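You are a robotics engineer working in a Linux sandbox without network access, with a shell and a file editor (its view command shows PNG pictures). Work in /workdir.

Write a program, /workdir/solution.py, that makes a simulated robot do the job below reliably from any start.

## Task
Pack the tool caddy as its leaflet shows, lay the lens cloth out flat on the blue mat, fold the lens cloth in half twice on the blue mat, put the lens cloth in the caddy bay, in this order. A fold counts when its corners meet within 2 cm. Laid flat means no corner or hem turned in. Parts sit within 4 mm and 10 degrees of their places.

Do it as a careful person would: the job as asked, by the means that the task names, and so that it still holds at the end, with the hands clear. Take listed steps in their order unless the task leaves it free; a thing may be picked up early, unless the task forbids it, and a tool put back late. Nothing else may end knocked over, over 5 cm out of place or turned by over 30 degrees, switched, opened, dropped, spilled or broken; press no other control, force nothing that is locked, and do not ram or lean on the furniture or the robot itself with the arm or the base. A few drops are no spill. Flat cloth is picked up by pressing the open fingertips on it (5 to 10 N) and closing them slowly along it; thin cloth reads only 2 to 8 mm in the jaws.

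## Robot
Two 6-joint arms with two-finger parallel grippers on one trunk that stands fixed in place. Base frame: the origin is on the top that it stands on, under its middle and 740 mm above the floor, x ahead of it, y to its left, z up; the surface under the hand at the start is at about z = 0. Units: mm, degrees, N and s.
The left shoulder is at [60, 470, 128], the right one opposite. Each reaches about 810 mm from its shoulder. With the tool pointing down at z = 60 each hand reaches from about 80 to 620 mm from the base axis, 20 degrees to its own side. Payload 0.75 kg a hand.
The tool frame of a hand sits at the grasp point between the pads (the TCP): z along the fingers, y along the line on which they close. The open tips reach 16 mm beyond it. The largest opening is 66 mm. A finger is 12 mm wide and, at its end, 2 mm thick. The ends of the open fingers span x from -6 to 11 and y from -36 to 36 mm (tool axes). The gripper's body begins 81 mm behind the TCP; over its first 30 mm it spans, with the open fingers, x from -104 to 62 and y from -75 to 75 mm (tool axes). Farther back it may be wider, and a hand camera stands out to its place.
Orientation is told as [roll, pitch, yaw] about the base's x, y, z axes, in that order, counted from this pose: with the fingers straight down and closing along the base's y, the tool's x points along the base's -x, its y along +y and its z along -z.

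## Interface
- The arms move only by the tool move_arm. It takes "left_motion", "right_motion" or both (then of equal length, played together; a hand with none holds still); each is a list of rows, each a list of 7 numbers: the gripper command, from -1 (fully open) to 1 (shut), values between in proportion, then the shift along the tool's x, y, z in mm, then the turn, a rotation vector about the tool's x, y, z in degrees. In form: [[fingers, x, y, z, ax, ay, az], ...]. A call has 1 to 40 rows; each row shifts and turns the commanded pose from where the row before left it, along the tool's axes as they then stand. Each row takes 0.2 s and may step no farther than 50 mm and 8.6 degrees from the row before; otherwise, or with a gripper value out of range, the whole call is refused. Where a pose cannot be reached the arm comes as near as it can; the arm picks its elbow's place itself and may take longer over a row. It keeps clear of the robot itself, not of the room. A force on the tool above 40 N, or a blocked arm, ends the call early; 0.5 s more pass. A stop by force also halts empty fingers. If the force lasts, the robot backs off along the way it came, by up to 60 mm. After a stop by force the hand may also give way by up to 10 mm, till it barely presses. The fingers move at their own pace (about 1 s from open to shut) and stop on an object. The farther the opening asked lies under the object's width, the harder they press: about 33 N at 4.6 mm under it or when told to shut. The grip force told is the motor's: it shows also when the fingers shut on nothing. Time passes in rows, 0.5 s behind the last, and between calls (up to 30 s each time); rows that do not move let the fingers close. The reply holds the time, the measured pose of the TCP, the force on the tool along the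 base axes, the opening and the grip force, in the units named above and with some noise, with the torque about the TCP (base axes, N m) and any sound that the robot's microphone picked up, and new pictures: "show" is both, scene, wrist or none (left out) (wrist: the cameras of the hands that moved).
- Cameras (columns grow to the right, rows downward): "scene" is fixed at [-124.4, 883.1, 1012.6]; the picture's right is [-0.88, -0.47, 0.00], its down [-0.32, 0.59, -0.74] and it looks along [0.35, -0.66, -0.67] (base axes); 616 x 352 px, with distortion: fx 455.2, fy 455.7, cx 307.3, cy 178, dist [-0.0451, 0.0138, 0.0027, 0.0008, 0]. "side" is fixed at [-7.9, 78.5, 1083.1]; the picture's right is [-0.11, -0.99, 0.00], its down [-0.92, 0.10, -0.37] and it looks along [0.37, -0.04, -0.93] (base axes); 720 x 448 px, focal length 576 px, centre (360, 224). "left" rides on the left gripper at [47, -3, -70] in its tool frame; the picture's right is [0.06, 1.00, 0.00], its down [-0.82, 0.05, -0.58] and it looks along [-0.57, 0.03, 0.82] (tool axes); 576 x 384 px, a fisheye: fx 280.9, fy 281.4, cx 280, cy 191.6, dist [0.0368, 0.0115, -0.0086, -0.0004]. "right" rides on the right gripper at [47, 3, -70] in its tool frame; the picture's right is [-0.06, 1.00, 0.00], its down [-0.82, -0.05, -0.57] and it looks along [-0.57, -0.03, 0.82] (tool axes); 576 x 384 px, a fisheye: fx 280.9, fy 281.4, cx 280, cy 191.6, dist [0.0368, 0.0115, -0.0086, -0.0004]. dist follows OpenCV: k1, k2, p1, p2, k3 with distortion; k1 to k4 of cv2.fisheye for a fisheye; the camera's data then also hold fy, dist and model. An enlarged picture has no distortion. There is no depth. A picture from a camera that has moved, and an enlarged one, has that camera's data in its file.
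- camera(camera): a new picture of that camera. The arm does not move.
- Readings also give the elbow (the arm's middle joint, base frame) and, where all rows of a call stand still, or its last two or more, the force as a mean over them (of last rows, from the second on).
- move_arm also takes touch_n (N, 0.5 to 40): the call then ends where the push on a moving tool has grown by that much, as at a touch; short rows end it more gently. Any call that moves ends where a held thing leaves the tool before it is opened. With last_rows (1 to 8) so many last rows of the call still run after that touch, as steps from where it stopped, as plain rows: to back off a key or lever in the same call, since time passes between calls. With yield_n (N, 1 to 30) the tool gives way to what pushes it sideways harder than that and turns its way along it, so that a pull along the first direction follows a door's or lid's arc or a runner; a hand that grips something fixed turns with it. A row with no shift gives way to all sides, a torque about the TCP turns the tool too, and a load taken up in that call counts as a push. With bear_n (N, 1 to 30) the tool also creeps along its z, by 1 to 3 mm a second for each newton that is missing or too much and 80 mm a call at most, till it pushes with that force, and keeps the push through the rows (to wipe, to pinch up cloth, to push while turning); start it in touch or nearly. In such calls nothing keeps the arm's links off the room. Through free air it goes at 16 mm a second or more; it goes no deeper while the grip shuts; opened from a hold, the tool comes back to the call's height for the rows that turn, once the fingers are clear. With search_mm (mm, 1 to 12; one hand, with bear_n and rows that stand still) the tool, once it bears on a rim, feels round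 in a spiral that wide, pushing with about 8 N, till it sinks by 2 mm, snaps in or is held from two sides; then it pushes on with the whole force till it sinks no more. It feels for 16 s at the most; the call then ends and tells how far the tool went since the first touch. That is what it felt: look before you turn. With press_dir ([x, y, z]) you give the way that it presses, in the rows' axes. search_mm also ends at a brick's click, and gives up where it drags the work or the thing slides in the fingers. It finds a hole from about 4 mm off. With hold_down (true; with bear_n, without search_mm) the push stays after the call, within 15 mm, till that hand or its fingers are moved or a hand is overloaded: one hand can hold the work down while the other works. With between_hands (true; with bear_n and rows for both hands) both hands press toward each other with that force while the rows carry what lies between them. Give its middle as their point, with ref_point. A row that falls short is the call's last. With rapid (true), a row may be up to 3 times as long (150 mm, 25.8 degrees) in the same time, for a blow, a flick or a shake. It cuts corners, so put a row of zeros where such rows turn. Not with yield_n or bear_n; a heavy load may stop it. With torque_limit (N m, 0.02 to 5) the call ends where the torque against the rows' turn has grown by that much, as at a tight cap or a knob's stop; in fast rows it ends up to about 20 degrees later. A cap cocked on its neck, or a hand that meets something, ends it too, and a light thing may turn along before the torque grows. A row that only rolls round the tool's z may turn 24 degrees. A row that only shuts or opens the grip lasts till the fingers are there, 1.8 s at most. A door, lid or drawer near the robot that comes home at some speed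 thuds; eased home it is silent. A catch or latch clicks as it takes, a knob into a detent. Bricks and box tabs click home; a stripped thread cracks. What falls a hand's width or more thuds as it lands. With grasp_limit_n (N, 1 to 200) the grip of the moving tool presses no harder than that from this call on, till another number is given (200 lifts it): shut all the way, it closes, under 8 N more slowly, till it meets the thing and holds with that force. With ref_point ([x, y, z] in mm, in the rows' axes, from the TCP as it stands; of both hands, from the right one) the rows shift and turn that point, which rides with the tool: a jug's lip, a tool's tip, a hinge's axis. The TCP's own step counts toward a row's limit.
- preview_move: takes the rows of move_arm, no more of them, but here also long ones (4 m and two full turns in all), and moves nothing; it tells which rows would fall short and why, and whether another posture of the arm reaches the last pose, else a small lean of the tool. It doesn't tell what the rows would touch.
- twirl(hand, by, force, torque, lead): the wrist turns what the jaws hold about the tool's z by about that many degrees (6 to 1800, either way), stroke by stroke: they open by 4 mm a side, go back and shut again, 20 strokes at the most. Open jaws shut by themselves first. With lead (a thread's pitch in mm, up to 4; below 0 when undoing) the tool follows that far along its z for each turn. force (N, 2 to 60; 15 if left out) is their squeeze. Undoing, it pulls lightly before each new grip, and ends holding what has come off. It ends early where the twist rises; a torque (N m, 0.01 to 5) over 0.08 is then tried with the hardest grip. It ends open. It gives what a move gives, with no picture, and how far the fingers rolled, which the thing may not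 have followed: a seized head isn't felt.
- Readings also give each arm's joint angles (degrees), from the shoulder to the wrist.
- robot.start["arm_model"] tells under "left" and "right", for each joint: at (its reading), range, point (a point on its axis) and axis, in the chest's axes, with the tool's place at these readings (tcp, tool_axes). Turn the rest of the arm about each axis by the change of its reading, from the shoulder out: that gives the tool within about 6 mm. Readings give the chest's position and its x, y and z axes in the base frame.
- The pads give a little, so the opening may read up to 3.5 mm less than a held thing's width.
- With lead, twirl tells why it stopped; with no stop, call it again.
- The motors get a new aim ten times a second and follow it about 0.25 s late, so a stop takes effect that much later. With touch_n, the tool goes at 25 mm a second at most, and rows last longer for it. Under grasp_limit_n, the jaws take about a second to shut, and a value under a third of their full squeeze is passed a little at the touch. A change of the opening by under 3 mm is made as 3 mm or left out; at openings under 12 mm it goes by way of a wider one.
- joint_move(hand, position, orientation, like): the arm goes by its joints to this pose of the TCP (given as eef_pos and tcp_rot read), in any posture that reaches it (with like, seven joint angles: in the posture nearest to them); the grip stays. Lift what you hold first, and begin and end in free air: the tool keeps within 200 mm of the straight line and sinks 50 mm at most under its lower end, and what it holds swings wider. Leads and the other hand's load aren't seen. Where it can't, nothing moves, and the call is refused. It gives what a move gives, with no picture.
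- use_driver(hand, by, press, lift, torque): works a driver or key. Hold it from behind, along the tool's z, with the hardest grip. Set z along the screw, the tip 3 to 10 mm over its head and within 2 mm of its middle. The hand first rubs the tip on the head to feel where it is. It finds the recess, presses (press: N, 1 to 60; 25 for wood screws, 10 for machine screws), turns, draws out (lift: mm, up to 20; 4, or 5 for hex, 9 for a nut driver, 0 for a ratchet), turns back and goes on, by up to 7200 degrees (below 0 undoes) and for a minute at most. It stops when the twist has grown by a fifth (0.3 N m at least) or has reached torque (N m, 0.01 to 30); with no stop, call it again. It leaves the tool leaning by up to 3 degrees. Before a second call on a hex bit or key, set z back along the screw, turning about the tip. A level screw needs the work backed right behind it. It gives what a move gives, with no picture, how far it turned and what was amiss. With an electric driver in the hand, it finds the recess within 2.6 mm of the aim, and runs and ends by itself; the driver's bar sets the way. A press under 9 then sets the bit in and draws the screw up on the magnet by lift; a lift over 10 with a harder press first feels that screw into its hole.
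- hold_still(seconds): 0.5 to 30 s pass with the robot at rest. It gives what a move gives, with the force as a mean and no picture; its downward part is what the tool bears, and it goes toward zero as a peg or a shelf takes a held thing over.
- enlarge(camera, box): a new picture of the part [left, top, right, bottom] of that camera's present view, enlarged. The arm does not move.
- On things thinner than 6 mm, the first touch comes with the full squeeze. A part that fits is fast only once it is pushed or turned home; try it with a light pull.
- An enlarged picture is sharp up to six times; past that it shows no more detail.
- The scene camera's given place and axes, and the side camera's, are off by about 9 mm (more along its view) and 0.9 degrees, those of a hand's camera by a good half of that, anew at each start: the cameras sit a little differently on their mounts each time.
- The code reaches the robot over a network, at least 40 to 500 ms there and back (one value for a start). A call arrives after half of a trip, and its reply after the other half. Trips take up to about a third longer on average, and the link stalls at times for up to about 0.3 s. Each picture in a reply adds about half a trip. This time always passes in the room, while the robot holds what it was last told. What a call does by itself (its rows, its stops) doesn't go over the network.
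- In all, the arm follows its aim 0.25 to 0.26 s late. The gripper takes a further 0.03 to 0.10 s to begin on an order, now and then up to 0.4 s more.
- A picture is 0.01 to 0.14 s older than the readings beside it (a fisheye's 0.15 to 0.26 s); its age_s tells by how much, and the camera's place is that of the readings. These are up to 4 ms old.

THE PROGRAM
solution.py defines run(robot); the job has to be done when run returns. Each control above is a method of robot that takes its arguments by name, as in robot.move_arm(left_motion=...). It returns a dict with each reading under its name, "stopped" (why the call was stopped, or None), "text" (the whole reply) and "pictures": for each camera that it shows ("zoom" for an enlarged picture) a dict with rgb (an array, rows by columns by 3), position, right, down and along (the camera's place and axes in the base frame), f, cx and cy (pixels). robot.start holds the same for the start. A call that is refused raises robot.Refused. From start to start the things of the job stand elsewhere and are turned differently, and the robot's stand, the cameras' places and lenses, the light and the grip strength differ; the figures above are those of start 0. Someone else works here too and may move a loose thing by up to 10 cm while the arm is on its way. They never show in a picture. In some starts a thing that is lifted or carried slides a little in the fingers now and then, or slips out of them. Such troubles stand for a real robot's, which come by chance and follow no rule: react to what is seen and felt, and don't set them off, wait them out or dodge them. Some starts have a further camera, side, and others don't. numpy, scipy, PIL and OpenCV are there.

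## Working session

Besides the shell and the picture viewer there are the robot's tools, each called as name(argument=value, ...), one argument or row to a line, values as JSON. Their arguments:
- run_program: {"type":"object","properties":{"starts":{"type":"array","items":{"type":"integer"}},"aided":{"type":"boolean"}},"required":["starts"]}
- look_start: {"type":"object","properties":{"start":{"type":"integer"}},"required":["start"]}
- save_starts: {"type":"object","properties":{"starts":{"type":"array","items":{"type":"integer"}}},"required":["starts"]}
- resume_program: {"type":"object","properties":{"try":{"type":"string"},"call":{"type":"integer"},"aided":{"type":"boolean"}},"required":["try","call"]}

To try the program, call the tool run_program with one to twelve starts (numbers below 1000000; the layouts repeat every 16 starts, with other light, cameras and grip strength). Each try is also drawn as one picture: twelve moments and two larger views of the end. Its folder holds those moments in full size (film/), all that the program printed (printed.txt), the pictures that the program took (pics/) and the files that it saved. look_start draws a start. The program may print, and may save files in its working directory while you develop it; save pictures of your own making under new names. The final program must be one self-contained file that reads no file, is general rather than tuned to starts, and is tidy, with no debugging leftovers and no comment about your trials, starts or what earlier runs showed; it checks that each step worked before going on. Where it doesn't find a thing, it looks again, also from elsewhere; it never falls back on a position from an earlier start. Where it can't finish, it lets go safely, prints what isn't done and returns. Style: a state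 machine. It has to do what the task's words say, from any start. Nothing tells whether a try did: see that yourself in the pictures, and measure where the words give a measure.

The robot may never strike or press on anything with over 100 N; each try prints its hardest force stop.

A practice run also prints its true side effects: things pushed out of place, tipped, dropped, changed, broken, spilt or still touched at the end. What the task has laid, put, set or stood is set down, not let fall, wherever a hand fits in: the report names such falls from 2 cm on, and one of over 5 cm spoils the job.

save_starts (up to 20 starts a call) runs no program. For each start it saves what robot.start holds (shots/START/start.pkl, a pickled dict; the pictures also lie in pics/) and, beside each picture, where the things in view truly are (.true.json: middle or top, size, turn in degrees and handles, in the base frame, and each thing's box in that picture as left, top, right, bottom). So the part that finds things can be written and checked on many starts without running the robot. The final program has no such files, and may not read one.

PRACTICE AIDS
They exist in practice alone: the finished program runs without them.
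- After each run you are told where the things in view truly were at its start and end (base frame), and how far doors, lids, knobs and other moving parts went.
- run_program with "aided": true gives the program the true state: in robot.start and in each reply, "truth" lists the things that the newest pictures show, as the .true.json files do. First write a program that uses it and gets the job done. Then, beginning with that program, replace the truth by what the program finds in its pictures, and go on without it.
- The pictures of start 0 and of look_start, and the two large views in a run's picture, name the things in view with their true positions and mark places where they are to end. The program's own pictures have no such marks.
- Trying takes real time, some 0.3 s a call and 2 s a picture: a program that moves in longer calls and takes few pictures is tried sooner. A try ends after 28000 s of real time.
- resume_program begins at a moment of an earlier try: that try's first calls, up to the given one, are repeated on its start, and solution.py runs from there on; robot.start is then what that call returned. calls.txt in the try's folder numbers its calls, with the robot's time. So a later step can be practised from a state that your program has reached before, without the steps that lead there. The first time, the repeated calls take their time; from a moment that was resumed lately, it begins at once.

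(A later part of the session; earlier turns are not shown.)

run_program(
  starts=[80,81,82,83,84,85,86,87,88,89,90,91],
  aided=true,
)

```text
start 80: the program ran to its end; ended at 1009 s after 345 calls; force stops 0; side effects: none; picture: runs/047_start80/film.png
truly, at the start (base frame, mm): solder pump middle [511.0, -397.0, 11.0], turned 91.0 degrees; tip pack middle [489.0, -264.0, 17.0], turned 170.0 degrees; pocket multimeter middle [224.0, -276.0, 15.0], turned -86.0 degrees; meter battery middle [436.0, -285.0, 24.0], turned -5.0 degrees; meter battery middle [322.0, -268.0, 24.0], turned 44.0 degrees; flux bottle middle [621.0, -468.0, 39.0], turned 178.0 degrees; solder spool middle [91.0, -232.0, 15.0], turned -4.0 degrees; tip cleaner middle [152.0, -346.0, 14.0], turned 83.0 degrees; wire spool middle [394.0, -521.0, 17.0], turned -64.0 degrees; wire spool middle [547.0, -254.0, 17.0], turned -142.0 degrees; lens cloth middle [325.0, -440.0, 11.0], its own corners [[203.0, -391.0, 1.0], [212.0, -504.0, 1.0], [451.0, -471.0, 1.0], [439.0, -394.0, 1.0]], 42% lying open; blue mat top [370.0, 190.0, 2.0], turned -90.0 degrees; caddy bay top [482.0, -90.0, 7.0], turned -90.0 degrees; diode box middle [380.0, 395.0, 11.0], turned -86.0 degrees; brown mailer right inner wall middle [320.0, 478.0, 2.0], turned to 0.0 degrees (shut 90.0, open 0.0); brown mailer right back ear middle [402.0, 551.0, 2.0], turned to 0.0 degrees (shut 90.0, open 0.0)
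truly, at the end (base frame, mm): solder pump middle [239.0, -67.0, 23.0], turned -91.0 degrees; tip pack middle [238.0, -168.0, 29.0], turned 90.0 degrees; pocket multimeter middle [294.0, -39.0, 27.0], turned -90.0 degrees; meter battery middle [293.0, -131.0, 36.0], turned 90.0 degrees; meter battery middle [294.0, -99.0, 36.0], turned 90.0 degrees; flux bottle middle [295.0, -168.0, 51.0], turned -132.0 degrees; solder spool middle [361.0, -15.0, 27.0], turned -35.0 degrees; tip cleaner middle [362.0, -69.0, 26.0], turned 73.0 degrees; wire spool middle [362.0, -118.0, 29.0], turned -14.0 degrees; wire spool middle [362.0, -166.0, 29.0], turned -134.0 degrees; lens cloth middle [472.0, -85.0, 12.0], its own corners [[528.0, -25.0, 11.0], [522.0, -23.0, 23.0], [520.0, -16.0, 19.0], [517.0, -25.0, 10.0]], 27% lying open; blue mat top [370.0, 190.0, 2.0], turned -90.0 degrees; caddy bay top [482.0, -90.0, 7.0], turned -90.0 degrees; relay box middle [270.0, 395.0, 11.0], turned -90.0 degrees; brown mailer right inner wall middle [320.0, 478.0, 2.0], turned to 0.0 degrees (shut 90.0, open 0.0); diode box middle [380.0, 395.0, 11.0], turned -86.0 degrees
truly, parts that move: brown mailer right inner wall turns from 90 (shut) to 0 (open) degrees: 0 at the start, 0 to 0 on the way, 0 at the end; brown mailer right back ear turns from 90 (shut) to 0 (open) degrees: 0 at the start, 0 to 0 on the way, 0 at the end
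{'multimeter*': 2, 'fold twice': 3} 1008

start 81: the program ran to its end; ended at 1027 s after 339 calls; force stops 0; side effects: none; picture: runs/047_start81/film.png
truly, at the start (base frame, mm): solder pump middle [423.0, -408.0, 11.0], turned -97.0 degrees; tip pack middle [538.0, -457.0, 17.0], turned 162.0 degrees; pocket multimeter middle [241.0, -380.0, 15.0], turned -46.0 degrees; meter battery middle [639.0, -443.0, 24.0], turned -21.0 degrees; meter battery middle [576.0, -504.0, 24.0], turned -34.0 degrees; flux bottle middle [545.0, -392.0, 39.0], turned -72.0 degrees; solder spool middle [342.0, -369.0, 15.0], turned 3.0 degrees; tip cleaner middle [347.0, -437.0, 14.0], turned 28.0 degrees; wire spool middle [484.0, -616.0, 17.0], turned 62.0 degrees; wire spool middle [668.0, -600.0, 17.0], turned -53.0 degrees; lens cloth middle [302.0, -583.0, 9.0], its own corners [[179.0, -535.0, 1.0], [191.0, -646.0, 1.0], [429.0, -610.0, 1.0], [415.0, -529.0, 1.0]], 42% lying open; blue mat top [370.0, 90.0, 2.0], turned -90.0 degrees; caddy bay top [482.0, -190.0, 7.0], turned -90.0 degrees; brown mailer right back ear middle [402.0, 451.0, 2.0], turned to 0.0 degrees (shut 90.0, open 0.0); brown mailer right outer wall middle [320.0, 442.0, 2.0], turned to -0.0 degrees (shut 90.0, open 0.0); brown mailer right lid wing middle [485.0, 462.0, 2.0], turned to 0.0 degrees (shut 90.0, open 0.0)
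truly, at the end (base frame, mm): solder pump middle [239.0, -169.0, 24.0], turned -91.0 degrees; tip pack middle [238.0, -267.0, 29.0], turned -90.0 degrees; pocket multimeter middle [293.0, -139.0, 27.0], turned -90.0 degrees; meter battery middle [295.0, -200.0, 36.0], turned 90.0 degrees; meter battery middle [294.0, -231.0, 36.0], turned 90.0 degrees; flux bottle middle [295.0, -269.0, 51.0], turned -22.0 degrees; solder spool middle [361.0, -116.0, 27.0], turned 33.0 degrees; tip cleaner middle [361.0, -170.0, 26.0], turned 55.0 degrees; wire spool middle [361.0, -220.0, 29.0], turned 132.0 degrees; wire spool middle [363.0, -266.0, 29.0], turned -3.0 degrees; lens cloth middle [481.0, -191.0, 13.0], its own corners [[544.0, -135.0, 18.0], [528.0, -139.0, 26.0], [539.0, -129.0, 13.0], [535.0, -139.0, 14.0]], 26% lying open; blue mat top [370.0, 90.0, 2.0], turned -90.0 degrees; caddy bay top [482.0, -190.0, 7.0], turned -90.0 degrees; brown mailer right outer wall middle [320.0, 442.0, 2.0], turned to -0.0 degrees (shut 90.0, open 0.0); brown mailer right wall top middle [320.0, 410.0, 2.0], turned to 0.0 degrees (shut 90.0, open 0.0); brown mailer right inner wall middle [320.0, 378.0, 2.0], turned to 0.0 degrees (shut 90.0, open 0.0)
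truly, parts that move: brown mailer right back ear turns from 90 (shut) to 0 (open) degrees: 0 at the start, 0 to 0 on the way, 0 at the end; brown mailer right outer wall turns from 90 (shut) to 0 (open) degrees: -0 at the start, -0 to -0 on the way, -0 at the end; brown mailer right lid wing turns from 90 (shut) to 0 (open) degrees: 0 at the start, 0 to 0 on the way, 0 at the end; brown mailer right wall top turns from 90 (shut) to 0 (open) degrees: 0 at the start, 0 to 0 on the way, 0 at the end; brown mailer right inner wall turns from 90 (shut) to 0 (open) degrees: 0 at the start, 0 to 0 on the way, 0 at the end
{'left battery': 2, 'fold twice': 3} 1026

start 82: the program ran to its end; ended at 1044 s after 331 calls; force stops 0; side effects: none; picture: runs/047_start82/film.png
truly, at the start (base frame, mm): solder pump middle [672.0, -514.0, 11.0], turned -151.0 degrees; tip pack middle [537.0, -615.0, 17.0], turned -52.0 degrees; pocket multimeter middle [335.0, -388.0, 15.0], turned -175.0 degrees; meter battery middle [278.0, -461.0, 24.0], turned -153.0 degrees; meter battery middle [532.0, -348.0, 24.0], turned -49.0 degrees; flux bottle middle [455.0, -382.0, 39.0], turned 19.0 degrees; solder spool middle [510.0, -482.0, 15.0], turned 141.0 degrees; tip cleaner middle [68.0, -244.0, 14.0], turned 169.0 degrees; wire spool middle [421.0, -461.0, 17.0], turned 30.0 degrees; wire spool middle [499.0, -559.0, 17.0], turned -15.0 degrees; lens cloth middle [309.0, -583.0, 11.0], its own corners [[191.0, -524.0, 1.0], [191.0, -637.0, 1.0], [432.0, -622.0, 1.0], [426.0, -541.0, 1.0]], 42% lying open; blue mat top [370.0, 90.0, 2.0], turned -90.0 degrees; caddy bay top [482.0, -190.0, 7.0], turned -90.0 degrees; brown mailer right back ear middle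 [402.0, 451.0, 2.0], turned to 0.0 degrees (shut 90.0, open 0.0); brown mailer right outer wall middle [320.0, 442.0, 2.0], turned to -0.0 degrees (shut 90.0, open 0.0); brown mailer right lid wing middle [485.0, 462.0, 2.0], turned to 0.0 degrees (shut 90.0, open 0.0)
truly, at the end (base frame, mm): solder pump middle [238.0, -168.0, 23.0], turned -90.0 degrees; tip pack middle [240.0, -266.0, 29.0], turned -90.0 degrees; pocket multimeter middle [295.0, -137.0, 27.0], turned -90.0 degrees; meter battery middle [294.0, -231.0, 36.0], turned -90.0 degrees; meter battery middle [294.0, -200.0, 36.0], turned -90.0 degrees; flux bottle middle [295.0, -268.0, 51.0], turned 48.0 degrees; solder spool middle [361.0, -116.0, 27.0], turned -169.0 degrees; tip cleaner middle [363.0, -168.0, 26.0], turned 118.0 degrees; wire spool middle [362.0, -219.0, 29.0], turned 79.0 degrees; wire spool middle [363.0, -266.0, 29.0], turned 35.0 degrees; lens cloth middle [479.0, -188.0, 12.0], its own corners [[548.0, -130.0, 8.0], [500.0, -144.0, 13.0], [528.0, -123.0, 22.0], [537.0, -134.0, 18.0]], 25% lying open; blue mat top [370.0, 90.0, 2.0], turned -90.0 degrees; caddy bay top [482.0, -190.0, 7.0], turned -90.0 degrees; brown mailer right outer wall middle [320.0, 442.0, 2.0], turned to -0.0 degrees (shut 90.0, open 0.0); brown mailer right wall top middle [320.0, 410.0, 2.0], turned to 0.0 degrees (shut 90.0, open 0.0); brown mailer right front ear middle [238.0, 451.0, 2.0], turned to -0.0 degrees (shut 90.0, open 0.0)
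truly, parts that move: brown mailer right back ear turns from 90 (shut) to 0 (open) degrees: 0 at the start, 0 to 0 on the way, 0 at the end; brown mailer right outer wall turns from 90 (shut) to 0 (open) degrees: -0 at the start, -0 to -0 on the way, -0 at the end; brown mailer right lid wing turns from 90 (shut) to 0 (open) degrees: 0 at the start, 0 to 0 on the way, 0 at the end; brown mailer right wall top turns from 90 (shut) to 0 (open) degrees: 0 at the start, 0 to 0 on the way, 0 at the end; brown mailer right inner wall turns from 90 (shut) to 0 (open) degrees: 0 at the start, 0 to 0 on the way, 0 at the end; brown mailer right front ear turns from 90 (shut) to 0 (open) degrees: -0 at the start, -0 to -0 on the way, -0 at the end
{'fold twice': 2} 1043

start 83: the program ran to its end; ended at 1054 s after 360 calls; force stops 0; side effects: none; picture: runs/047_start83/film.png
truly, at the start (base frame, mm): solder pump middle [458.0, -351.0, 11.0], turned -91.0 degrees; tip pack middle [428.0, -565.0, 17.0], turned 172.0 degrees; pocket multimeter middle [121.0, -300.0, 15.0], turned -65.0 degrees; meter battery middle [501.0, -455.0, 24.0], turned 43.0 degrees; meter battery middle [531.0, -319.0, 24.0], turned -20.0 degrees; flux bottle middle [398.0, -382.0, 39.0], turned 126.0 degrees; solder spool middle [323.0, -344.0, 15.0], turned 113.0 degrees; tip cleaner middle [507.0, -389.0, 14.0], turned 89.0 degrees; wire spool middle [353.0, -282.0, 17.0], turned -88.0 degrees; wire spool middle [652.0, -392.0, 17.0], turned 71.0 degrees; lens cloth middle [330.0, -523.0, 12.0], its own corners [[204.0, -484.0, 1.0], [224.0, -597.0, 1.0], [458.0, -540.0, 1.0], [439.0, -465.0, 1.0]], 42% lying open; blue mat top [370.0, 140.0, 2.0], turned -90.0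 degrees; caddy bay top [482.0, -140.0, 7.0], turned -90.0 degrees; tool caddy middle [392.0, -140.0, 14.0], turned -90.0 degrees; relay box middle [270.0, 345.0, 11.0], turned -90.0 degrees; diode box middle [380.0, 345.0, 11.0], turned -86.0 degrees
truly, at the end (base frame, mm): solder pump middle [239.0, -117.0, 23.0], turned -90.0 degrees; tip pack middle [240.0, -218.0, 29.0], turned -90.0 degrees; pocket multimeter middle [293.0, -89.0, 27.0], turned -90.0 degrees; meter battery middle [293.0, -151.0, 36.0], turned 90.0 degrees; meter battery middle [294.0, -182.0, 36.0], turned 90.0 degrees; flux bottle middle [294.0, -219.0, 51.0], turned 156.0 degrees; solder spool middle [361.0, -66.0, 27.0], turned 144.0 degrees; tip cleaner middle [363.0, -119.0, 26.0], turned -141.0 degrees; wire spool middle [362.0, -169.0, 29.0], turned -78.0 degrees; wire spool middle [363.0, -217.0, 29.0], turned 122.0 degrees; lens cloth middle [280.0, 55.0, 9.0], its own corners [[243.0, 108.0, 3.0], [243.0, 114.0, 12.0], [198.0, 111.0, 7.0], [253.0, 116.0, 6.0]], 28% lying open; blue mat top [370.0, 140.0, 2.0], turned -90.0 degrees; caddy bay top [482.0, -140.0, 7.0], turned -90.0 degrees; tool caddy middle [392.0, -140.0, 14.0], turned -90.0 degrees; relay box middle [270.0, 345.0, 11.0], turned -90.0 degrees; diode box middle [380.0, 345.0, 11.0], turned -86.0 degrees
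truly, parts that move: brown mailer right inner wall turns from 90 (shut) to 0 (open) degrees: 0 at the start, 0 to 0 on the way, 0 at the end; brown mailer right wall top turns from 90 (shut) to 0 (open) degrees: 0 at the start, 0 to 0 on the way, 0 at the end; brown mailer right outer wall turns from 90 (shut) to 0 (open) degrees: -0 at the start, -0 to -0 on the way, -0 at the end
FAILED the corners of the cloth's second fold do not meet
{'turn over': 2} 1053

start 84: the program ran to its end; ended at 1063 s after 361 calls; force stops 0; side effects: none; picture: runs/047_start84/film.png
truly, at the start (base frame, mm): solder pump middle [493.0, -337.0, 11.0], turned -108.0 degrees; tip pack middle [680.0, -432.0, 17.0], turned -110.0 degrees; pocket multimeter middle [138.0, -254.0, 15.0], turned 172.0 degrees; meter battery middle [424.0, -335.0, 24.0], turned 77.0 degrees; meter battery middle [663.0, -506.0, 24.0], turned 47.0 degrees; flux bottle middle [621.0, -559.0, 39.0], turned -159.0 degrees; solder spool middle [341.0, -307.0, 15.0], turned -98.0 degrees; tip cleaner middle [235.0, -310.0, 14.0], turned 118.0 degrees; wire spool middle [517.0, -540.0, 17.0], turned -167.0 degrees; wire spool middle [473.0, -475.0, 17.0], turned -99.0 degrees; lens cloth middle [300.0, -533.0, 11.0], its own corners [[177.0, -484.0, 1.0], [188.0, -598.0, 1.0], [426.0, -560.0, 1.0], [413.0, -481.0, 1.0]], 42% lying open; blue mat top [370.0, 140.0, 2.0], turned -90.0 degrees; caddy bay top [482.0, -140.0, 7.0], turned -90.0 degrees; tool caddy middle [392.0, -140.0, 14.0], turned -90.0 degrees; relay box middle [270.0, 345.0, 11.0], turned -90.0 degrees; diode box middle [380.0, 345.0, 11.0], turned -86.0 degrees
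truly, at the end (base frame, mm): solder pump middle [239.0, -118.0, 23.0], turned -90.0 degrees; tip pack middle [239.0, -216.0, 29.0], turned -90.0 degrees; pocket multimeter middle [294.0, -88.0, 27.0], turned -90.0 degrees; meter battery middle [294.0, -181.0, 36.0], turned 90.0 degrees; meter battery middle [294.0, -150.0, 36.0], turned 90.0 degrees; flux bottle middle [293.0, -220.0, 51.0], turned -108.0 degrees; solder spool middle [361.0, -66.0, 27.0], turned -67.0 degrees; tip cleaner middle [361.0, -120.0, 26.0], turned 128.0 degrees; wire spool middle [363.0, -169.0, 29.0], turned -118.0 degrees; wire spool middle [361.0, -217.0, 29.0], turned -51.0 degrees; lens cloth middle [483.0, -139.0, 12.0], its own corners [[546.0, -75.0, 8.0], [543.0, -94.0, 17.0], [543.0, -86.0, 12.0], [536.0, -82.0, 10.0]], 26% lying open; blue mat top [370.0, 140.0, 2.0], turned -90.0 degrees; caddy bay top [482.0, -140.0, 7.0], turned -90.0 degrees; brown mailer right inner wall middle [320.0, 428.0, 2.0], turned to 0.0 degrees (shut 90.0, open 0.0); brown mailer right wall top middle [320.0, 460.0, 2.0], turned to 0.0 degrees (shut 90.0, open 0.0); brown mailer right outer wall middle [320.0, 492.0, 2.0], turned to -0.0 degrees (shut 90.0, open 0.0)
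truly, parts that move: brown mailer right inner wall turns from 90 (shut) to 0 (open) degrees: 0 at the start, 0 to 0 on the way, 0 at the end; brown mailer right wall top turns from 90 (shut) to 0 (open) degrees: 0 at the start, 0 to 0 on the way, 0 at the end; brown mailer right outer wall turns from 90 (shut) to 0 (open) degrees: -0 at the start, -0 to -0 on the way, -0 at the end
{'survey': 2, 'black spool': 2, 'black spool*': 3, 'multimeter': 2} 1062

start 85: the program ran to its end; ended at 1219 s after 370 calls; force stops 1, the hardest at 40 N; side effects: none; picture: runs/047_start85/film.png
truly, at the start (base frame, mm): solder pump middle [439.0, -313.0, 11.0], turned -93.0 degrees; tip pack middle [446.0, -495.0, 17.0], turned -10.0 degrees; pocket multimeter middle [310.0, -254.0, 15.0], turned -165.0 degrees; meter battery middle [184.0, -344.0, 24.0], turned -108.0 degrees; meter battery middle [538.0, -531.0, 24.0], turned 104.0 degrees; flux bottle middle [673.0, -387.0, 39.0], turned -160.0 degrees; solder spool middle [126.0, -315.0, 15.0], turned 118.0 degrees; tip cleaner middle [507.0, -291.0, 14.0], turned -162.0 degrees; wire spool middle [527.0, -421.0, 17.0], turned -87.0 degrees; wire spool middle [576.0, -388.0, 17.0], turned 83.0 degrees; lens cloth middle [298.0, -471.0, 12.0], its own corners [[179.0, -413.0, 1.0], [181.0, -527.0, 1.0], [422.0, -507.0, 1.0], [414.0, -428.0, 1.0]], 42% lying open; blue mat top [370.0, 190.0, 2.0], turned -90.0 degrees; caddy bay top [482.0, -90.0, 7.0], turned -90.0 degrees; diode box middle [380.0, 395.0, 11.0], turned -86.0 degrees; brown mailer right inner wall middle [320.0, 478.0, 2.0], turned to 0.0 degrees (shut 90.0, open 0.0); brown mailer right back ear middle [402.0, 551.0,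 2.0], turned to 0.0 degrees (shut 90.0, open 0.0)
truly, at the end (base frame, mm): solder pump middle [238.0, -67.0, 23.0], turned -90.0 degrees; tip pack middle [240.0, -167.0, 29.0], turned 90.0 degrees; pocket multimeter middle [294.0, -37.0, 27.0], turned -90.0 degrees; meter battery middle [293.0, -132.0, 36.0], turned -90.0 degrees; meter battery middle [294.0, -100.0, 36.0], turned -90.0 degrees; flux bottle middle [295.0, -168.0, 51.0], turned -110.0 degrees; solder spool middle [362.0, -15.0, 27.0], turned 109.0 degrees; tip cleaner middle [362.0, -69.0, 26.0], turned -131.0 degrees; wire spool middle [362.0, -118.0, 29.0], turned -37.0 degrees; wire spool middle [363.0, -167.0, 29.0], turned 133.0 degrees; lens cloth middle [464.0, -83.0, 13.0], its own corners [[512.0, -16.0, 9.0], [528.0, -61.0, 17.0], [506.0, -8.0, 23.0], [515.0, -15.0, 17.0]], 28% lying open; blue mat top [370.0, 190.0, 2.0], turned -90.0 degrees; caddy bay top [482.0, -90.0, 7.0], turned -90.0 degrees; relay box middle [270.0, 395.0, 11.0], turned -90.0 degrees; brown mailer right inner wall middle [320.0, 478.0, 2.0], turned to 0.0 degrees (shut 90.0, open 0.0); diode box middle [380.0, 395.0, 11.0], turned -86.0 degrees
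truly, parts that move: brown mailer right inner wall turns from 90 (shut) to 0 (open) degrees: 0 at the start, 0 to 0 on the way, 0 at the end; brown mailer right back ear turns from 90 (shut) to 0 (open) degrees: 0 at the start, 0 to 0 on the way, 0 at the end
{'turn over': 2, 'stow': 3} 1218

start 86: the program ran to its end; ended at 992 s after 345 calls; force stops 0; side effects: none; picture: runs/047_start86/film.png
truly, at the start (base frame, mm): solder pump middle [428.0, -392.0, 11.0], turned 4.0 degrees; tip pack middle [570.0, -544.0, 17.0], turned -81.0 degrees; pocket multimeter middle [75.0, -260.0, 15.0], turned -152.0 degrees; meter battery middle [547.0, -495.0, 24.0], turned -94.0 degrees; meter battery middle [462.0, -331.0, 24.0], turned 77.0 degrees; flux bottle middle [492.0, -504.0, 39.0], turned -119.0 degrees; solder spool middle [250.0, -359.0, 15.0], turned 111.0 degrees; tip cleaner middle [645.0, -440.0, 14.0], turned 8.0 degrees; wire spool middle [361.0, -333.0, 17.0], turned -117.0 degrees; wire spool middle [706.0, -495.0, 17.0], turned 53.0 degrees; lens cloth middle [325.0, -540.0, 11.0], its own corners [[203.0, -491.0, 1.0], [212.0, -603.0, 1.0], [452.0, -571.0, 1.0], [439.0, -493.0, 1.0]], 42% lying open; blue mat top [370.0, 90.0, 2.0], turned -90.0 degrees; caddy bay top [482.0, -190.0, 7.0], turned -90.0 degrees; brown mailer right back ear middle [401.0, 452.0, 2.0], turned to 0.0 degrees (shut 90.0, open 0.0); brown mailer right outer wall middle [320.0, 443.0, 2.0], turned to -0.0 degrees (shut 90.0, open 0.0); brown mailer right lid wing middle [485.0, 462.0, 2.0], turned to 0.0 degrees (shut 90.0, open 0.0)
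truly, at the end (base frame, mm): solder pump middle [239.0, -168.0, 23.0], turned -90.0 degrees; tip pack middle [238.0, -266.0, 29.0], turned -90.0 degrees; pocket multimeter middle [294.0, -139.0, 27.0], turned -90.0 degrees; meter battery middle [293.0, -201.0, 36.0], turned -90.0 degrees; meter battery middle [293.0, -231.0, 36.0], turned 90.0 degrees; flux bottle middle [294.0, -268.0, 51.0], turned -69.0 degrees; solder spool middle [363.0, -115.0, 27.0], turned 141.0 degrees; tip cleaner middle [361.0, -170.0, 26.0], turned 58.0 degrees; wire spool middle [362.0, -218.0, 29.0], turned -110.0 degrees; wire spool middle [363.0, -267.0, 29.0], turned 85.0 degrees; lens cloth middle [484.0, -194.0, 12.0], its own corners [[543.0, -131.0, 13.0], [526.0, -158.0, 31.0], [539.0, -131.0, 17.0], [537.0, -144.0, 14.0]], 25% lying open; blue mat top [370.0, 90.0, 2.0], turned -90.0 degrees; caddy bay top [482.0, -190.0, 7.0], turned -90.0 degrees; brown mailer right outer wall middle [320.0, 443.0, 2.0], turned to -0.0 degrees (shut 90.0, open 0.0); brown mailer right wall top middle [320.0, 410.0, 2.0], turned to 0.0 degrees (shut 90.0, open 0.0); brown mailer right inner wall middle [320.0, 378.0, 2.0], turned to 0.0 degrees (shut 90.0, open 0.0)
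truly, parts that move: brown mailer right back ear turns from 90 (shut) to 0 (open) degrees: 0 at the start, 0 to 0 on the way, 0 at the end; brown mailer right outer wall turns from 90 (shut) to 0 (open) degrees: -0 at the start, -0 to -0 on the way, -0 at the end; brown mailer right lid wing turns from 90 (shut) to 0 (open) degrees: 0 at the start, 0 to 0 on the way, 0 at the end; brown mailer right wall top turns from 90 (shut) to 0 (open) degrees: 0 at the start, 0 to 0 on the way, 0 at the end; brown mailer right inner wall turns from 90 (shut) to 0 (open) degrees: 0 at the start, 0 to 0 on the way, 0 at the end
{'lift': 2, 'fold twice': 2} 991

start 87: the program ran to its end; ended at 1177 s after 370 calls; force stops 0; side effects: none; picture: runs/047_start87/film.png
truly, at the start (base frame, mm): solder pump middle [439.0, -334.0, 11.0], turned 82.0 degrees; tip pack middle [306.0, -396.0, 17.0], turned 36.0 degrees; pocket multimeter middle [261.0, -314.0, 15.0], turned -94.0 degrees; meter battery middle [509.0, -326.0, 24.0], turned 45.0 degrees; meter battery middle [357.0, -298.0, 24.0], turned 82.0 degrees; flux bottle middle [641.0, -431.0, 39.0], turned 127.0 degrees; solder spool middle [94.0, -228.0, 15.0], turned 65.0 degrees; tip cleaner middle [370.0, -390.0, 14.0], turned 106.0 degrees; wire spool middle [550.0, -503.0, 17.0], turned -24.0 degrees; wire spool middle [115.0, -356.0, 17.0], turned 94.0 degrees; lens cloth middle [378.0, -514.0, 11.0], its own corners [[261.0, -452.0, 1.0], [260.0, -566.0, 1.0], [501.0, -552.0, 1.0], [495.0, -473.0, 1.0]], 42% lying open; blue mat top [370.0, 140.0, 2.0], turned -90.0 degrees; caddy bay top [482.0, -140.0, 7.0], turned -90.0 degrees; tool caddy middle [392.0, -140.0, 14.0], turned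 -90.0 degrees; relay box middle [270.0, 345.0, 11.0], turned -90.0 degrees; diode box middle [380.0, 345.0, 11.0], turned -86.0 degrees
truly, at the end (base frame, mm): solder pump middle [238.0, -114.0, 23.0], turned -90.0 degrees; tip pack middle [237.0, -213.0, 29.0], turned 89.0 degrees; pocket multimeter middle [293.0, -86.0, 27.0], turned -91.0 degrees; meter battery middle [292.0, -147.0, 36.0], turned 91.0 degrees; meter battery middle [294.0, -179.0, 36.0], turned 90.0 degrees; flux bottle middle [292.0, -217.0, 51.0], turned 177.0 degrees; solder spool middle [361.0, -64.0, 27.0], turned 34.0 degrees; tip cleaner middle [360.0, -117.0, 26.0], turned 136.0 degrees; wire spool middle [362.0, -166.0, 29.0], turned 25.0 degrees; wire spool middle [360.0, -215.0, 29.0], turned 45.0 degrees; lens cloth middle [481.0, -137.0, 13.0], its own corners [[544.0, -78.0, 11.0], [539.0, -112.0, 21.0], [545.0, -83.0, 9.0], [538.0, -78.0, 11.0]], 27% lying open; blue mat top [370.0, 140.0, 2.0], turned -90.0 degrees; caddy bay top [481.0, -139.0, 7.0], turned -91.0 degrees; brown mailer right inner wall middle [320.0, 428.0, 2.0], turned to 0.0 degrees (shut 90.0, open 0.0); brown mailer right wall top middle [320.0, 460.0, 2.0], turned to 0.0 degrees (shut 90.0, open 0.0); brown mailer right outer wall middle [320.0, 492.0, 2.0], turned to -0.0 degrees (shut 90.0, open 0.0)
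truly, parts that move: brown mailer right inner wall turns from 90 (shut) to 0 (open) degrees: 0 at the start, 0 to 0 on the way, 0 at the end; brown mailer right wall top turns from 90 (shut) to 0 (open) degrees: 0 at the start, 0 to 0 on the way, 0 at the end; brown mailer right outer wall turns from 90 (shut) to 0 (open) degrees: -0 at the start, -0 to -0 on the way, -0 at the end
{'survey': 2, 'black spool': 3, 'multimeter': 2, 'stow': 3} 1176

start 88: the program ran to its end; ended at 994 s after 324 calls; force stops 0; side effects: none; picture: runs/047_start88/film.png
truly, at the start (base frame, mm): solder pump middle [470.0, -368.0, 11.0], turned 78.0 degrees; tip pack middle [584.0, -387.0, 17.0], turned -149.0 degrees; pocket multimeter middle [124.0, -284.0, 15.0], turned 83.0 degrees; meter battery middle [559.0, -307.0, 24.0], turned -111.0 degrees; meter battery middle [500.0, -496.0, 24.0], turned 76.0 degrees; flux bottle middle [313.0, -312.0, 39.0], turned 57.0 degrees; solder spool middle [238.0, -386.0, 15.0], turned 105.0 degrees; tip cleaner middle [533.0, -448.0, 14.0], turned 95.0 degrees; wire spool middle [319.0, -378.0, 17.0], turned -98.0 degrees; wire spool middle [373.0, -300.0, 17.0], turned -118.0 degrees; lens cloth middle [325.0, -490.0, 11.0], its own corners [[203.0, -441.0, 1.0], [212.0, -554.0, 1.0], [451.0, -521.0, 1.0], [439.0, -444.0, 1.0]], 42% lying open; blue mat top [370.0, 140.0, 2.0], turned -90.0 degrees; caddy bay top [482.0, -140.0, 7.0], turned -90.0 degrees; brown mailer right back ear middle [402.0, 501.0, 2.0], turned to 0.0 degrees (shut 90.0, open 0.0); brown mailer right wall top middle [320.0, 460.0, 2.0], turned to 0.0 degrees (shut 90.0, open 0.0); brown mailer right outer wall middle [320.0, 492.0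, 2.0], turned to -0.0 degrees (shut 90.0, open 0.0)
truly, at the end (base frame, mm): solder pump middle [238.0, -119.0, 24.0], turned -90.0 degrees; tip pack middle [238.0, -218.0, 29.0], turned -90.0 degrees; pocket multimeter middle [294.0, -89.0, 27.0], turned -90.0 degrees; meter battery middle [293.0, -151.0, 36.0], turned -90.0 degrees; meter battery middle [293.0, -182.0, 36.0], turned 90.0 degrees; flux bottle middle [293.0, -220.0, 51.0], turned 67.0 degrees; solder spool middle [363.0, -65.0, 27.0], turned 135.0 degrees; tip cleaner middle [361.0, -120.0, 26.0], turned 145.0 degrees; wire spool middle [363.0, -170.0, 29.0], turned -21.0 degrees; wire spool middle [362.0, -217.0, 29.0], turned -88.0 degrees; lens cloth middle [489.0, -136.0, 12.0], its own corners [[554.0, -83.0, 11.0], [542.0, -88.0, 27.0], [547.0, -80.0, 21.0], [547.0, -93.0, 15.0]], 25% lying open; blue mat top [370.0, 140.0, 2.0], turned -90.0 degrees; caddy bay top [482.0, -140.0, 7.0], turned -90.0 degrees; brown mailer right inner wall middle [320.0, 428.0, 2.0], turned to 0.0 degrees (shut 90.0, open 0.0); brown mailer right wall top middle [320.0, 460.0, 2.0], turned to 0.0 degrees (shut 90.0, open 0.0); brown mailer right outer wall middle [320.0, 492.0, 2.0], turned to -0.0 degrees (shut 90.0, open 0.0)
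truly, parts that move: brown mailer right back ear turns from 90 (shut) to 0 (open) degrees: 0 at the start, 0 to 0 on the way, 0 at the end; brown mailer right wall top turns from 90 (shut) to 0 (open) degrees: 0 at the start, 0 to 0 on the way, 0 at the end; brown mailer right outer wall turns from 90 (shut) to 0 (open) degrees: -0 at the start, -0 to -0 on the way, -0 at the end; brown mailer right inner wall turns from 90 (shut) to 0 (open) degrees: 0 at the start, 0 to 0 on the way, 0 at the end
{'fold twice': 2} 994

start 89: the program ran to its end; ended at 1005 s after 334 calls; force stops 0; side effects: none; picture: runs/047_start89/film.png
truly, at the start (base frame, mm): solder pump middle [665.0, -552.0, 11.0], turned -173.0 degrees; tip pack middle [323.0, -399.0, 17.0], turned -56.0 degrees; pocket multimeter middle [221.0, -340.0, 15.0], turned -83.0 degrees; meter battery middle [703.0, -412.0, 24.0], turned 19.0 degrees; meter battery middle [469.0, -289.0, 24.0], turned 171.0 degrees; flux bottle middle [571.0, -417.0, 39.0], turned 147.0 degrees; solder spool middle [321.0, -322.0, 15.0], turned -98.0 degrees; tip cleaner middle [405.0, -302.0, 14.0], turned 166.0 degrees; wire spool middle [474.0, -344.0, 17.0], turned 62.0 degrees; wire spool middle [107.0, -250.0, 17.0], turned 90.0 degrees; lens cloth middle [342.0, -510.0, 11.0], its own corners [[214.0, -481.0, 1.0], [240.0, -590.0, 1.0], [471.0, -520.0, 1.0], [446.0, -444.0, 1.0]], 42% lying open; blue mat top [370.0, 140.0, 2.0], turned -90.0 degrees; caddy bay top [482.0, -140.0, 7.0], turned -90.0 degrees; brown mailer right back ear middle [402.0, 501.0, 2.0], turned to 0.0 degrees (shut 90.0, open 0.0); brown mailer right wall top middle [320.0, 460.0, 2.0], turned to 0.0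 degrees (shut 90.0, open 0.0); brown mailer right outer wall middle [320.0, 492.0, 2.0], turned to -0.0 degrees (shut 90.0, open 0.0)
truly, at the end (base frame, mm): solder pump middle [238.0, -118.0, 23.0], turned -90.0 degrees; tip pack middle [238.0, -218.0, 29.0], turned -90.0 degrees; pocket multimeter middle [295.0, -88.0, 27.0], turned -90.0 degrees; meter battery middle [293.0, -151.0, 36.0], turned 90.0 degrees; meter battery middle [294.0, -181.0, 36.0], turned -90.0 degrees; flux bottle middle [293.0, -220.0, 51.0], turned -163.0 degrees; solder spool middle [361.0, -66.0, 27.0], turned -88.0 degrees; tip cleaner middle [362.0, -120.0, 26.0], turned -164.0 degrees; wire spool middle [361.0, -168.0, 29.0], turned 52.0 degrees; wire spool middle [361.0, -217.0, 29.0], turned 60.0 degrees; lens cloth middle [349.0, 55.0, 9.0], its own corners [[234.0, 117.0, 9.0], [430.0, 41.0, 6.0], [444.0, 111.0, 3.0], [239.0, 115.0, 11.0]], 43% lying open; blue mat top [370.0, 140.0, 2.0], turned -90.0 degrees; caddy bay top [482.0, -140.0, 7.0], turned -90.0 degrees; tool caddy middle [392.0, -140.0, 14.0], turned -90.0 degrees; clock leaflet middle [638.0, 100.0, 713.0], turned -90.0 degrees; diode box middle [380.0, 345.0, 11.0], turned -86.0 degrees
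truly, parts that move: brown mailer right back ear turns from 90 (shut) to 0 (open) degrees: 0 at the start, 0 to 0 on the way, 0 at the end; brown mailer right wall top turns from 90 (shut) to 0 (open) degrees: 0 at the start, 0 to 0 on the way, 0 at the end; brown mailer right outer wall turns from 90 (shut) to 0 (open) degrees: -0 at the start, -0 to -0 on the way, -0 at the end; brown mailer right inner wall turns from 90 (shut) to 0 (open) degrees: 0 at the start, 0 to 0 on the way, 0 at the end
FAILED the cloth could not be folded a second time
{'fold twice': 5} 1004

start 90: the program ran to its end; ended at 1042 s after 360 calls; force stops 0; side effects: none; picture: runs/047_start90/film.png
truly, at the start (base frame, mm): solder pump middle [454.0, -391.0, 11.0], turned -110.0 degrees; tip pack middle [677.0, -612.0, 17.0], turned -11.0 degrees; pocket multimeter middle [246.0, -396.0, 15.0], turned -95.0 degrees; meter battery middle [545.0, -490.0, 24.0], turned -90.0 degrees; meter battery middle [504.0, -570.0, 24.0], turned 35.0 degrees; flux bottle middle [529.0, -356.0, 39.0], turned 111.0 degrees; solder spool middle [171.0, -322.0, 15.0], turned -121.0 degrees; tip cleaner middle [320.0, -366.0, 14.0], turned -164.0 degrees; wire spool middle [383.0, -432.0, 17.0], turned -123.0 degrees; wire spool middle [643.0, -500.0, 17.0], turned -51.0 degrees; lens cloth middle [322.0, -588.0, 11.0], its own corners [[198.0, -543.0, 1.0], [212.0, -655.0, 1.0], [449.0, -612.0, 1.0], [433.0, -534.0, 1.0]], 42% lying open; blue mat top [370.0, 90.0, 2.0], turned -90.0 degrees; caddy bay top [482.0, -190.0, 7.0], turned -90.0 degrees; brown mailer right back ear middle [401.0, 452.0, 2.0], turned to 0.0 degrees (shut 90.0, open 0.0); brown mailer right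 outer wall middle [320.0, 443.0, 2.0], turned to -0.0 degrees (shut 90.0, open 0.0); brown mailer right lid wing middle [485.0, 462.0, 2.0], turned to 0.0 degrees (shut 90.0, open 0.0)
truly, at the end (base frame, mm): solder pump middle [240.0, -166.0, 23.0], turned -90.0 degrees; tip pack middle [238.0, -268.0, 29.0], turned 90.0 degrees; pocket multimeter middle [293.0, -139.0, 27.0], turned -90.0 degrees; meter battery middle [293.0, -231.0, 36.0], turned -90.0 degrees; meter battery middle [295.0, -201.0, 36.0], turned 90.0 degrees; flux bottle middle [294.0, -269.0, 51.0], turned 141.0 degrees; solder spool middle [363.0, -114.0, 27.0], turned -131.0 degrees; tip cleaner middle [362.0, -169.0, 26.0], turned -134.0 degrees; wire spool middle [362.0, -220.0, 29.0], turned -73.0 degrees; wire spool middle [362.0, -268.0, 29.0], turned -22.0 degrees; lens cloth middle [482.0, -182.0, 11.0], its own corners [[559.0, -140.0, 13.0], [536.0, -157.0, 14.0], [538.0, -121.0, 20.0], [543.0, -118.0, 16.0]], 28% lying open; blue mat top [370.0, 90.0, 2.0], turned -90.0 degrees; caddy bay top [482.0, -190.0, 7.0], turned -90.0 degrees; brown mailer right outer wall middle [320.0, 443.0, 2.0], turned to -0.0 degrees (shut 90.0, open 0.0); brown mailer right wall top middle [320.0, 410.0, 2.0], turned to 0.0 degrees (shut 90.0, open 0.0); brown mailer right inner wall middle [320.0, 378.0, 2.0], turned to 0.0 degrees (shut 90.0, open 0.0)
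truly, parts that move: brown mailer right back ear turns from 90 (shut) to 0 (open) degrees: 0 at the start, 0 to 0 on the way, 0 at the end; brown mailer right outer wall turns from 90 (shut) to 0 (open) degrees: -0 at the start, -0 to -0 on the way, -0 at the end; brown mailer right lid wing turns from 90 (shut) to 0 (open) degrees: 0 at the start, 0 to 0 on the way, 0 at the end; brown mailer right wall top turns from 90 (shut) to 0 (open) degrees: 0 at the start, 0 to 0 on the way, 0 at the end; brown mailer right inner wall turns from 90 (shut) to 0 (open) degrees: 0 at the start, 0 to 0 on the way, 0 at the end
{'stow': 3} 1041

start 91: the program ran to its end; ended at 1078 s after 348 calls; force stops 1, the hardest at 40 N; side effects: none; picture: runs/047_start91/film.png
truly, at the start (base frame, mm): solder pump middle [515.0, -421.0, 11.0], turned -103.0 degrees; tip pack middle [507.0, -288.0, 17.0], turned 39.0 degrees; pocket multimeter middle [235.0, -405.0, 15.0], turned -176.0 degrees; meter battery middle [461.0, -546.0, 24.0], turned 19.0 degrees; meter battery middle [437.0, -305.0, 24.0], turned -179.0 degrees; flux bottle middle [627.0, -496.0, 39.0], turned 161.0 degrees; solder spool middle [362.0, -303.0, 15.0], turned 58.0 degrees; tip cleaner middle [428.0, -408.0, 14.0], turned -114.0 degrees; wire spool middle [698.0, -419.0, 17.0], turned 56.0 degrees; wire spool middle [146.0, -327.0, 17.0], turned 158.0 degrees; lens cloth middle [325.0, -490.0, 11.0], its own corners [[203.0, -441.0, 1.0], [212.0, -553.0, 1.0], [451.0, -521.0, 1.0], [439.0, -443.0, 1.0]], 42% lying open; blue mat top [370.0, 140.0, 2.0], turned -90.0 degrees; caddy bay top [482.0, -140.0, 7.0], turned -90.0 degrees; brown mailer right back ear middle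 [401.0, 502.0, 2.0], turned to 0.0 degrees (shut 90.0, open 0.0); brown mailer right wall top middle [320.0, 460.0, 2.0], turned to 0.0 degrees (shut 90.0, open 0.0); brown mailer right outer wall middle [320.0, 493.0, 2.0], turned to -0.0 degrees (shut 90.0, open 0.0)
truly, at the end (base frame, mm): solder pump middle [236.0, -101.0, 23.0], turned -93.0 degrees; tip pack middle [230.0, -198.0, 34.0], turned 87.0 degrees; pocket multimeter middle [291.0, -75.0, 27.0], turned -93.0 degrees; meter battery middle [287.0, -169.0, 36.0], turned 87.0 degrees; meter battery middle [289.0, -137.0, 36.0], turned -93.0 degrees; flux bottle middle [287.0, -192.0, 52.0], turned -163.0 degrees; solder spool middle [360.0, -56.0, 27.0], turned 86.0 degrees; tip cleaner middle [358.0, -108.0, 26.0], turned -87.0 degrees; wire spool middle [356.0, -160.0, 29.0], turned 101.0 degrees; wire spool middle [354.0, -205.0, 34.0], turned 145.0 degrees; lens cloth middle [481.0, -141.0, 12.0], its own corners [[534.0, -80.0, 13.0], [540.0, -83.0, 15.0], [536.0, -76.0, 14.0], [528.0, -90.0, 11.0]], 27% lying open; blue mat top [370.0, 140.0, 2.0], turned -90.0 degrees; caddy bay top [477.0, -136.0, 7.0], turned -93.0 degrees; brown mailer right inner wall middle [320.0, 428.0, 2.0], turned to 0.0 degrees (shut 90.0, open 0.0); brown mailer right wall top middle [320.0, 460.0, 2.0], turned to 0.0 degrees (shut 90.0, open 0.0); brown mailer right outer wall middle [320.0, 493.0, 2.0], turned to -0.0 degrees (shut 90.0, open 0.0)
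truly, parts that move: brown mailer right back ear turns from 90 (shut) to 0 (open) degrees: 0 at the start, 0 to 0 on the way, 0 at the end; brown mailer right wall top turns from 90 (shut) to 0 (open) degrees: 0 at the start, 0 to 0 on the way, 0 at the end; brown mailer right outer wall turns from 90 (shut) to 0 (open) degrees: -0 at the start, -0 to -0 on the way, -0 at the end; brown mailer right inner wall turns from 90 (shut) to 0 (open) degrees: 0 at the start, 0 to 0 on the way, 0 at the end
{'survey': 2, 'multimeter': 2, 'fold twice': 2, 'stow': 2} 1077
```

```bash
cd /workdir; python3 res.py 047; python3 tmp/f1b.py 047; python3 tmp/f2b.py 047
```

```text
80 0.99 F1 -3,-10,7 -3,0,11 | F1 -3,-10,7 -3,0,11 | F1 -3,-10,7 -3,0,11 | F2 z5 4,-10,4 13,-5,12 5,-5,15 (13/15) | end z11 0,-11,10 9,-8,19 2,-6,23 (12/14)
81 0.99 F1 5,-2,6 3,7,10 | F1 6,-5,3 14,-2,14 | X | F1 6,-5,3 -6,10,9 | F2 z7 -2,-9,5 3,2,7 -3,-8,22 (12/19) | end z18 -4,-9,14 6,-5,13 -4,-16,26 (16/19)
82 0.96 F1 7,-6,13 -3,10,10 | F1 7,-8,13 -1,18,-1 | F2 z3 1,-8,8 8,-9,13 -8,-41,5 (41/41) | end z8 -3,-11,18 8,-20,22 -13,-49,13 (50/50)
83 0.97 n-2,-26 | F1 3,-3,14 3,16,1 | n-1,-14 | F1 3,-2,14 7,7,8 | F2 z3 -10,8,6 45,3,7 0,6,12 (55/55) | [360] FAILED the corners of the cloth's second fol
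84 0.98 F1 1,-11,5 -2,6,10 | F2 z3 5,-10,5 10,-10,8 5,-15,11 (15/17) | end z8 -7,-10,10 -11,-3,12 -19,-3,17 (19/21)
85 0.97 n13,17 | F1 14,3,9 3,9,0 | F2 z4 1,3,11 8,-6,16 -10,-9,15 (18/18) | end z9 1,3,17 8,-7,23 -45,16,17 (57/58)
86 0.98 n-29,-34 | F1 8,-2,1 -13,9,0 | F1 9,-5,2 -2,12,15 | F2 z5 -5,-6,5 11,-7,10 -7,-26,25 (26/33) | end z13 -13,-6,14 0,-4,17 -27,-17,31 (31/36)
87 0.98 F1 -2,-5,-1 -6,6,14 | F2 z6 11,-10,3 13,-8,3 5,-20,17 (20/23) | end z11 0,-6,11 -5,1,9 -34,-5,21 (34/35)
88 0.97 F1 4,-3,12 3,2,0 | X | F1 11,-6,11 -5,12,10 | F2 z7 -6,-4,7 9,-2,6 11,-17,22 (21/26) | end z11 -10,-7,15 3,-7,21 -5,-12,27 (13/20)
89 0.98 F1 2,0,4 3,-1,10 | X | F1 6,-2,3 0,21,2 | n1,19 | F1 5,-2,3 -1,30,0 | X | F1 5,-2,2 2,53,0 | X | F1 5,-2,2 -1,54,0 | X | F1 5,-2,2 14,70,-3 | [334] FAILED the cloth could not be folded a secon
90 0.97 F1 3,-9,13 -1,15,2 | F2 z7 13,-15,10 14,-15,17 -8,-21,13 (22/23) | end z13 22,-16,16 19,-21,20 -17,-23,14 (39/39)
91 0.99 F1 4,-2,9 3,-1,10 | X | F1 8,-3,8 -6,5,4 | F2 z8 -8,-2,7 1,11,8 -6,12,11 (15/15) | end z13 -10,-6,11 4,2,14 -3,6,15 (16/16)
80 1 tip  11,-18,11 held  -6,-23,13 rel  -1, -9,12 end  -3,-10,12 | tip -11,-15,12 held  -3,-16,13 rel  -4, -3,16 end  -3,  0,14
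81 0 tip  17,-17,12 held   5,-18,10 rel   7, -3,19 end   2,  0,15 | tip  -7,-14,12 held   1,-14, 9 rel  -3,-13,25 end   2,  7,13
82 0 tip  19,-23,10 held  16,-21, 9 rel  12,-17,18 end   6, -5,16 | tip  -9,-12,12 held  -3,-12,12 rel  -4,  3,18 end  -4, 10,13
83 1 tip  14,-14,17 held   4,-14,16 rel   6, -2,18 end   3,  1,17 | tip  -5,-15,13 held   2,-15,12 rel   4, 16, 7 end   4, 16, 4
84 1 tip  17,-17,12 held   5,-18,18 rel   2, -8,11 end   0,-11, 8 | tip -11, -6,11 held  -1, -7,10 rel  -2, -1,17 end  -2,  6,16
85 1 tip  23,-15,11 held  12,-15,10 rel  14, -2,17 end  13,  3,15 | tip  -7,-15, 9 held  -5,-17,24 rel  -1,  7,17 end   3,  9, 3
86 0 tip  21, -9,11 held  11, -9,20 rel  10, -1,13 end   8, -1,10 | tip -12, -7,12 held  -7, -7,10 rel -12, 10,11 end -14,  9, 3
87 1 tip  13,-15, 9 held   3,-17,21 rel   0, -3, 7 end  -2, -4, 7 | tip  -8, -8,10 held  -1, -8, 8 rel  -4,  1,18 end  -6,  6,17
88 1 tip  14,-20,12 held   8,-21,11 rel   8,-20,18 end   3, -5,17 | tip  -5,-16,11 held  -4,-19,33 rel   2,  7, 4 end   4,  2, 3
89 1 tip  11,-17,15 held   2,-24,25 rel   0, -1,17 end  -2,  0,13 | tip  -7,-14,12 held   0,-14,11 rel  -1, -2,16 end   3,  0,13
90 0 tip  14,-22,10 held   7,-21, 9 rel  10,-17,23 end   2, -7,20 | tip  -9,-12, 8 held   1,-15,16 rel  -1,  6, 5 end  -1, 15, 5
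91 1 tip  12,-17, 9 held   5,-17,10 rel   4, -8,20 end   2,  0,17 | tip  -7,-17,13 held   2,-17,12 rel   1, -3,16 end   3, -1,13
81 [275]  -1, -20) before 18,29,3 21,36,13 F -6,6,7 after 3,26,3 -4,16,40 o 1.8 MISS stow 
81 [289]  -1, -28) before 13,22,3 27,20,17 F -7,6,8 after 14,20,3 -6,22,34 o 1.9 MISS stow 
82 [279]  -1, -28) before 28,23,3 25,33,13 F -5,5,9 after -2,15,31 -3,40,32 o 3.1 MISS stow 
82 [294]  -1, -32) before 28,13,12 27,31,11 F -7,6,8 after -8,0,27 -9,14,30 o 8.2 OK stow ['3.2']
83 [336]  -1, -16) before 19,22,3 26,29,11 F -8,7,7 after -5,20,24 0,22,27 o 2.1 OK stow []
84 [323]  -1, -16) before 25,26,6 23,32,16 F -5,4,10 after -1,19,41 -1,24,45 o 2.0 OK stow ['3.4']
85 [308]  -1, -12) before 19,27,3 22,36,3 F -7,5,9 after -3,10,35 -4,19,32 o 2.5 OK stow ['1.9', '1.9', '1.6']
86 [293]  -1, -28) before 28,29,3 15,38,3 F -7,7,8 after -7,21,15 0,31,33 o 2.5 MISS stow 
86 [308]  -1, -28) before 16,21,3 14,33,18 F -5,5,8 after -7,21,19 -10,34,41 o 2.5 OK stow ['6.8']
87 [308]  -1, -16) before 26,23,3 20,29,17 F -8,7,10 after 2,15,14 -5,8,30 o 3.8 OK stow ['1.6', '1.8', '2.0']
88 [272]  -1, -12) before 18,30,3 21,32,3 F 0,1,15 after 19,18,6 2,14,31 o 1.6 MISS stow 
88 [287]  -1, -24) before 33,11,3 28,23,13 F -6,5,6 after -5,14,16 6,30,24 o 2.7 OK stow ['2.7']
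89 [265]  -1, -24) before 21,30,3 24,29,13 F -7,6,7 after 20,13,5 2,28,20 o 2.3 MISS stow 
89 [288]  -1, -16) before 27,-4,3 26,26,3 F -8,7,8 after 17,-7,4 3,30,15 o 1.7 MISS stow 
90 [297]  -1, -24) before 24,20,3 23,35,5 F 0,1,10 after -5,10,26 0,28,39 o 1.8 OK stow ['2.0', '2.0', '2.0']
91 [282]  -1, -20) before 19,30,3 22,29,13 F -7,6,7 after 14,28,5 3,28,26 o 1.6 MISS stow 
91 [298]  -1, -24) before 30,25,5 24,30,9 F -7,6,8 after -1,21,36 -3,16,45 o 2.9 OK stow ['1.9', '2.4']
```

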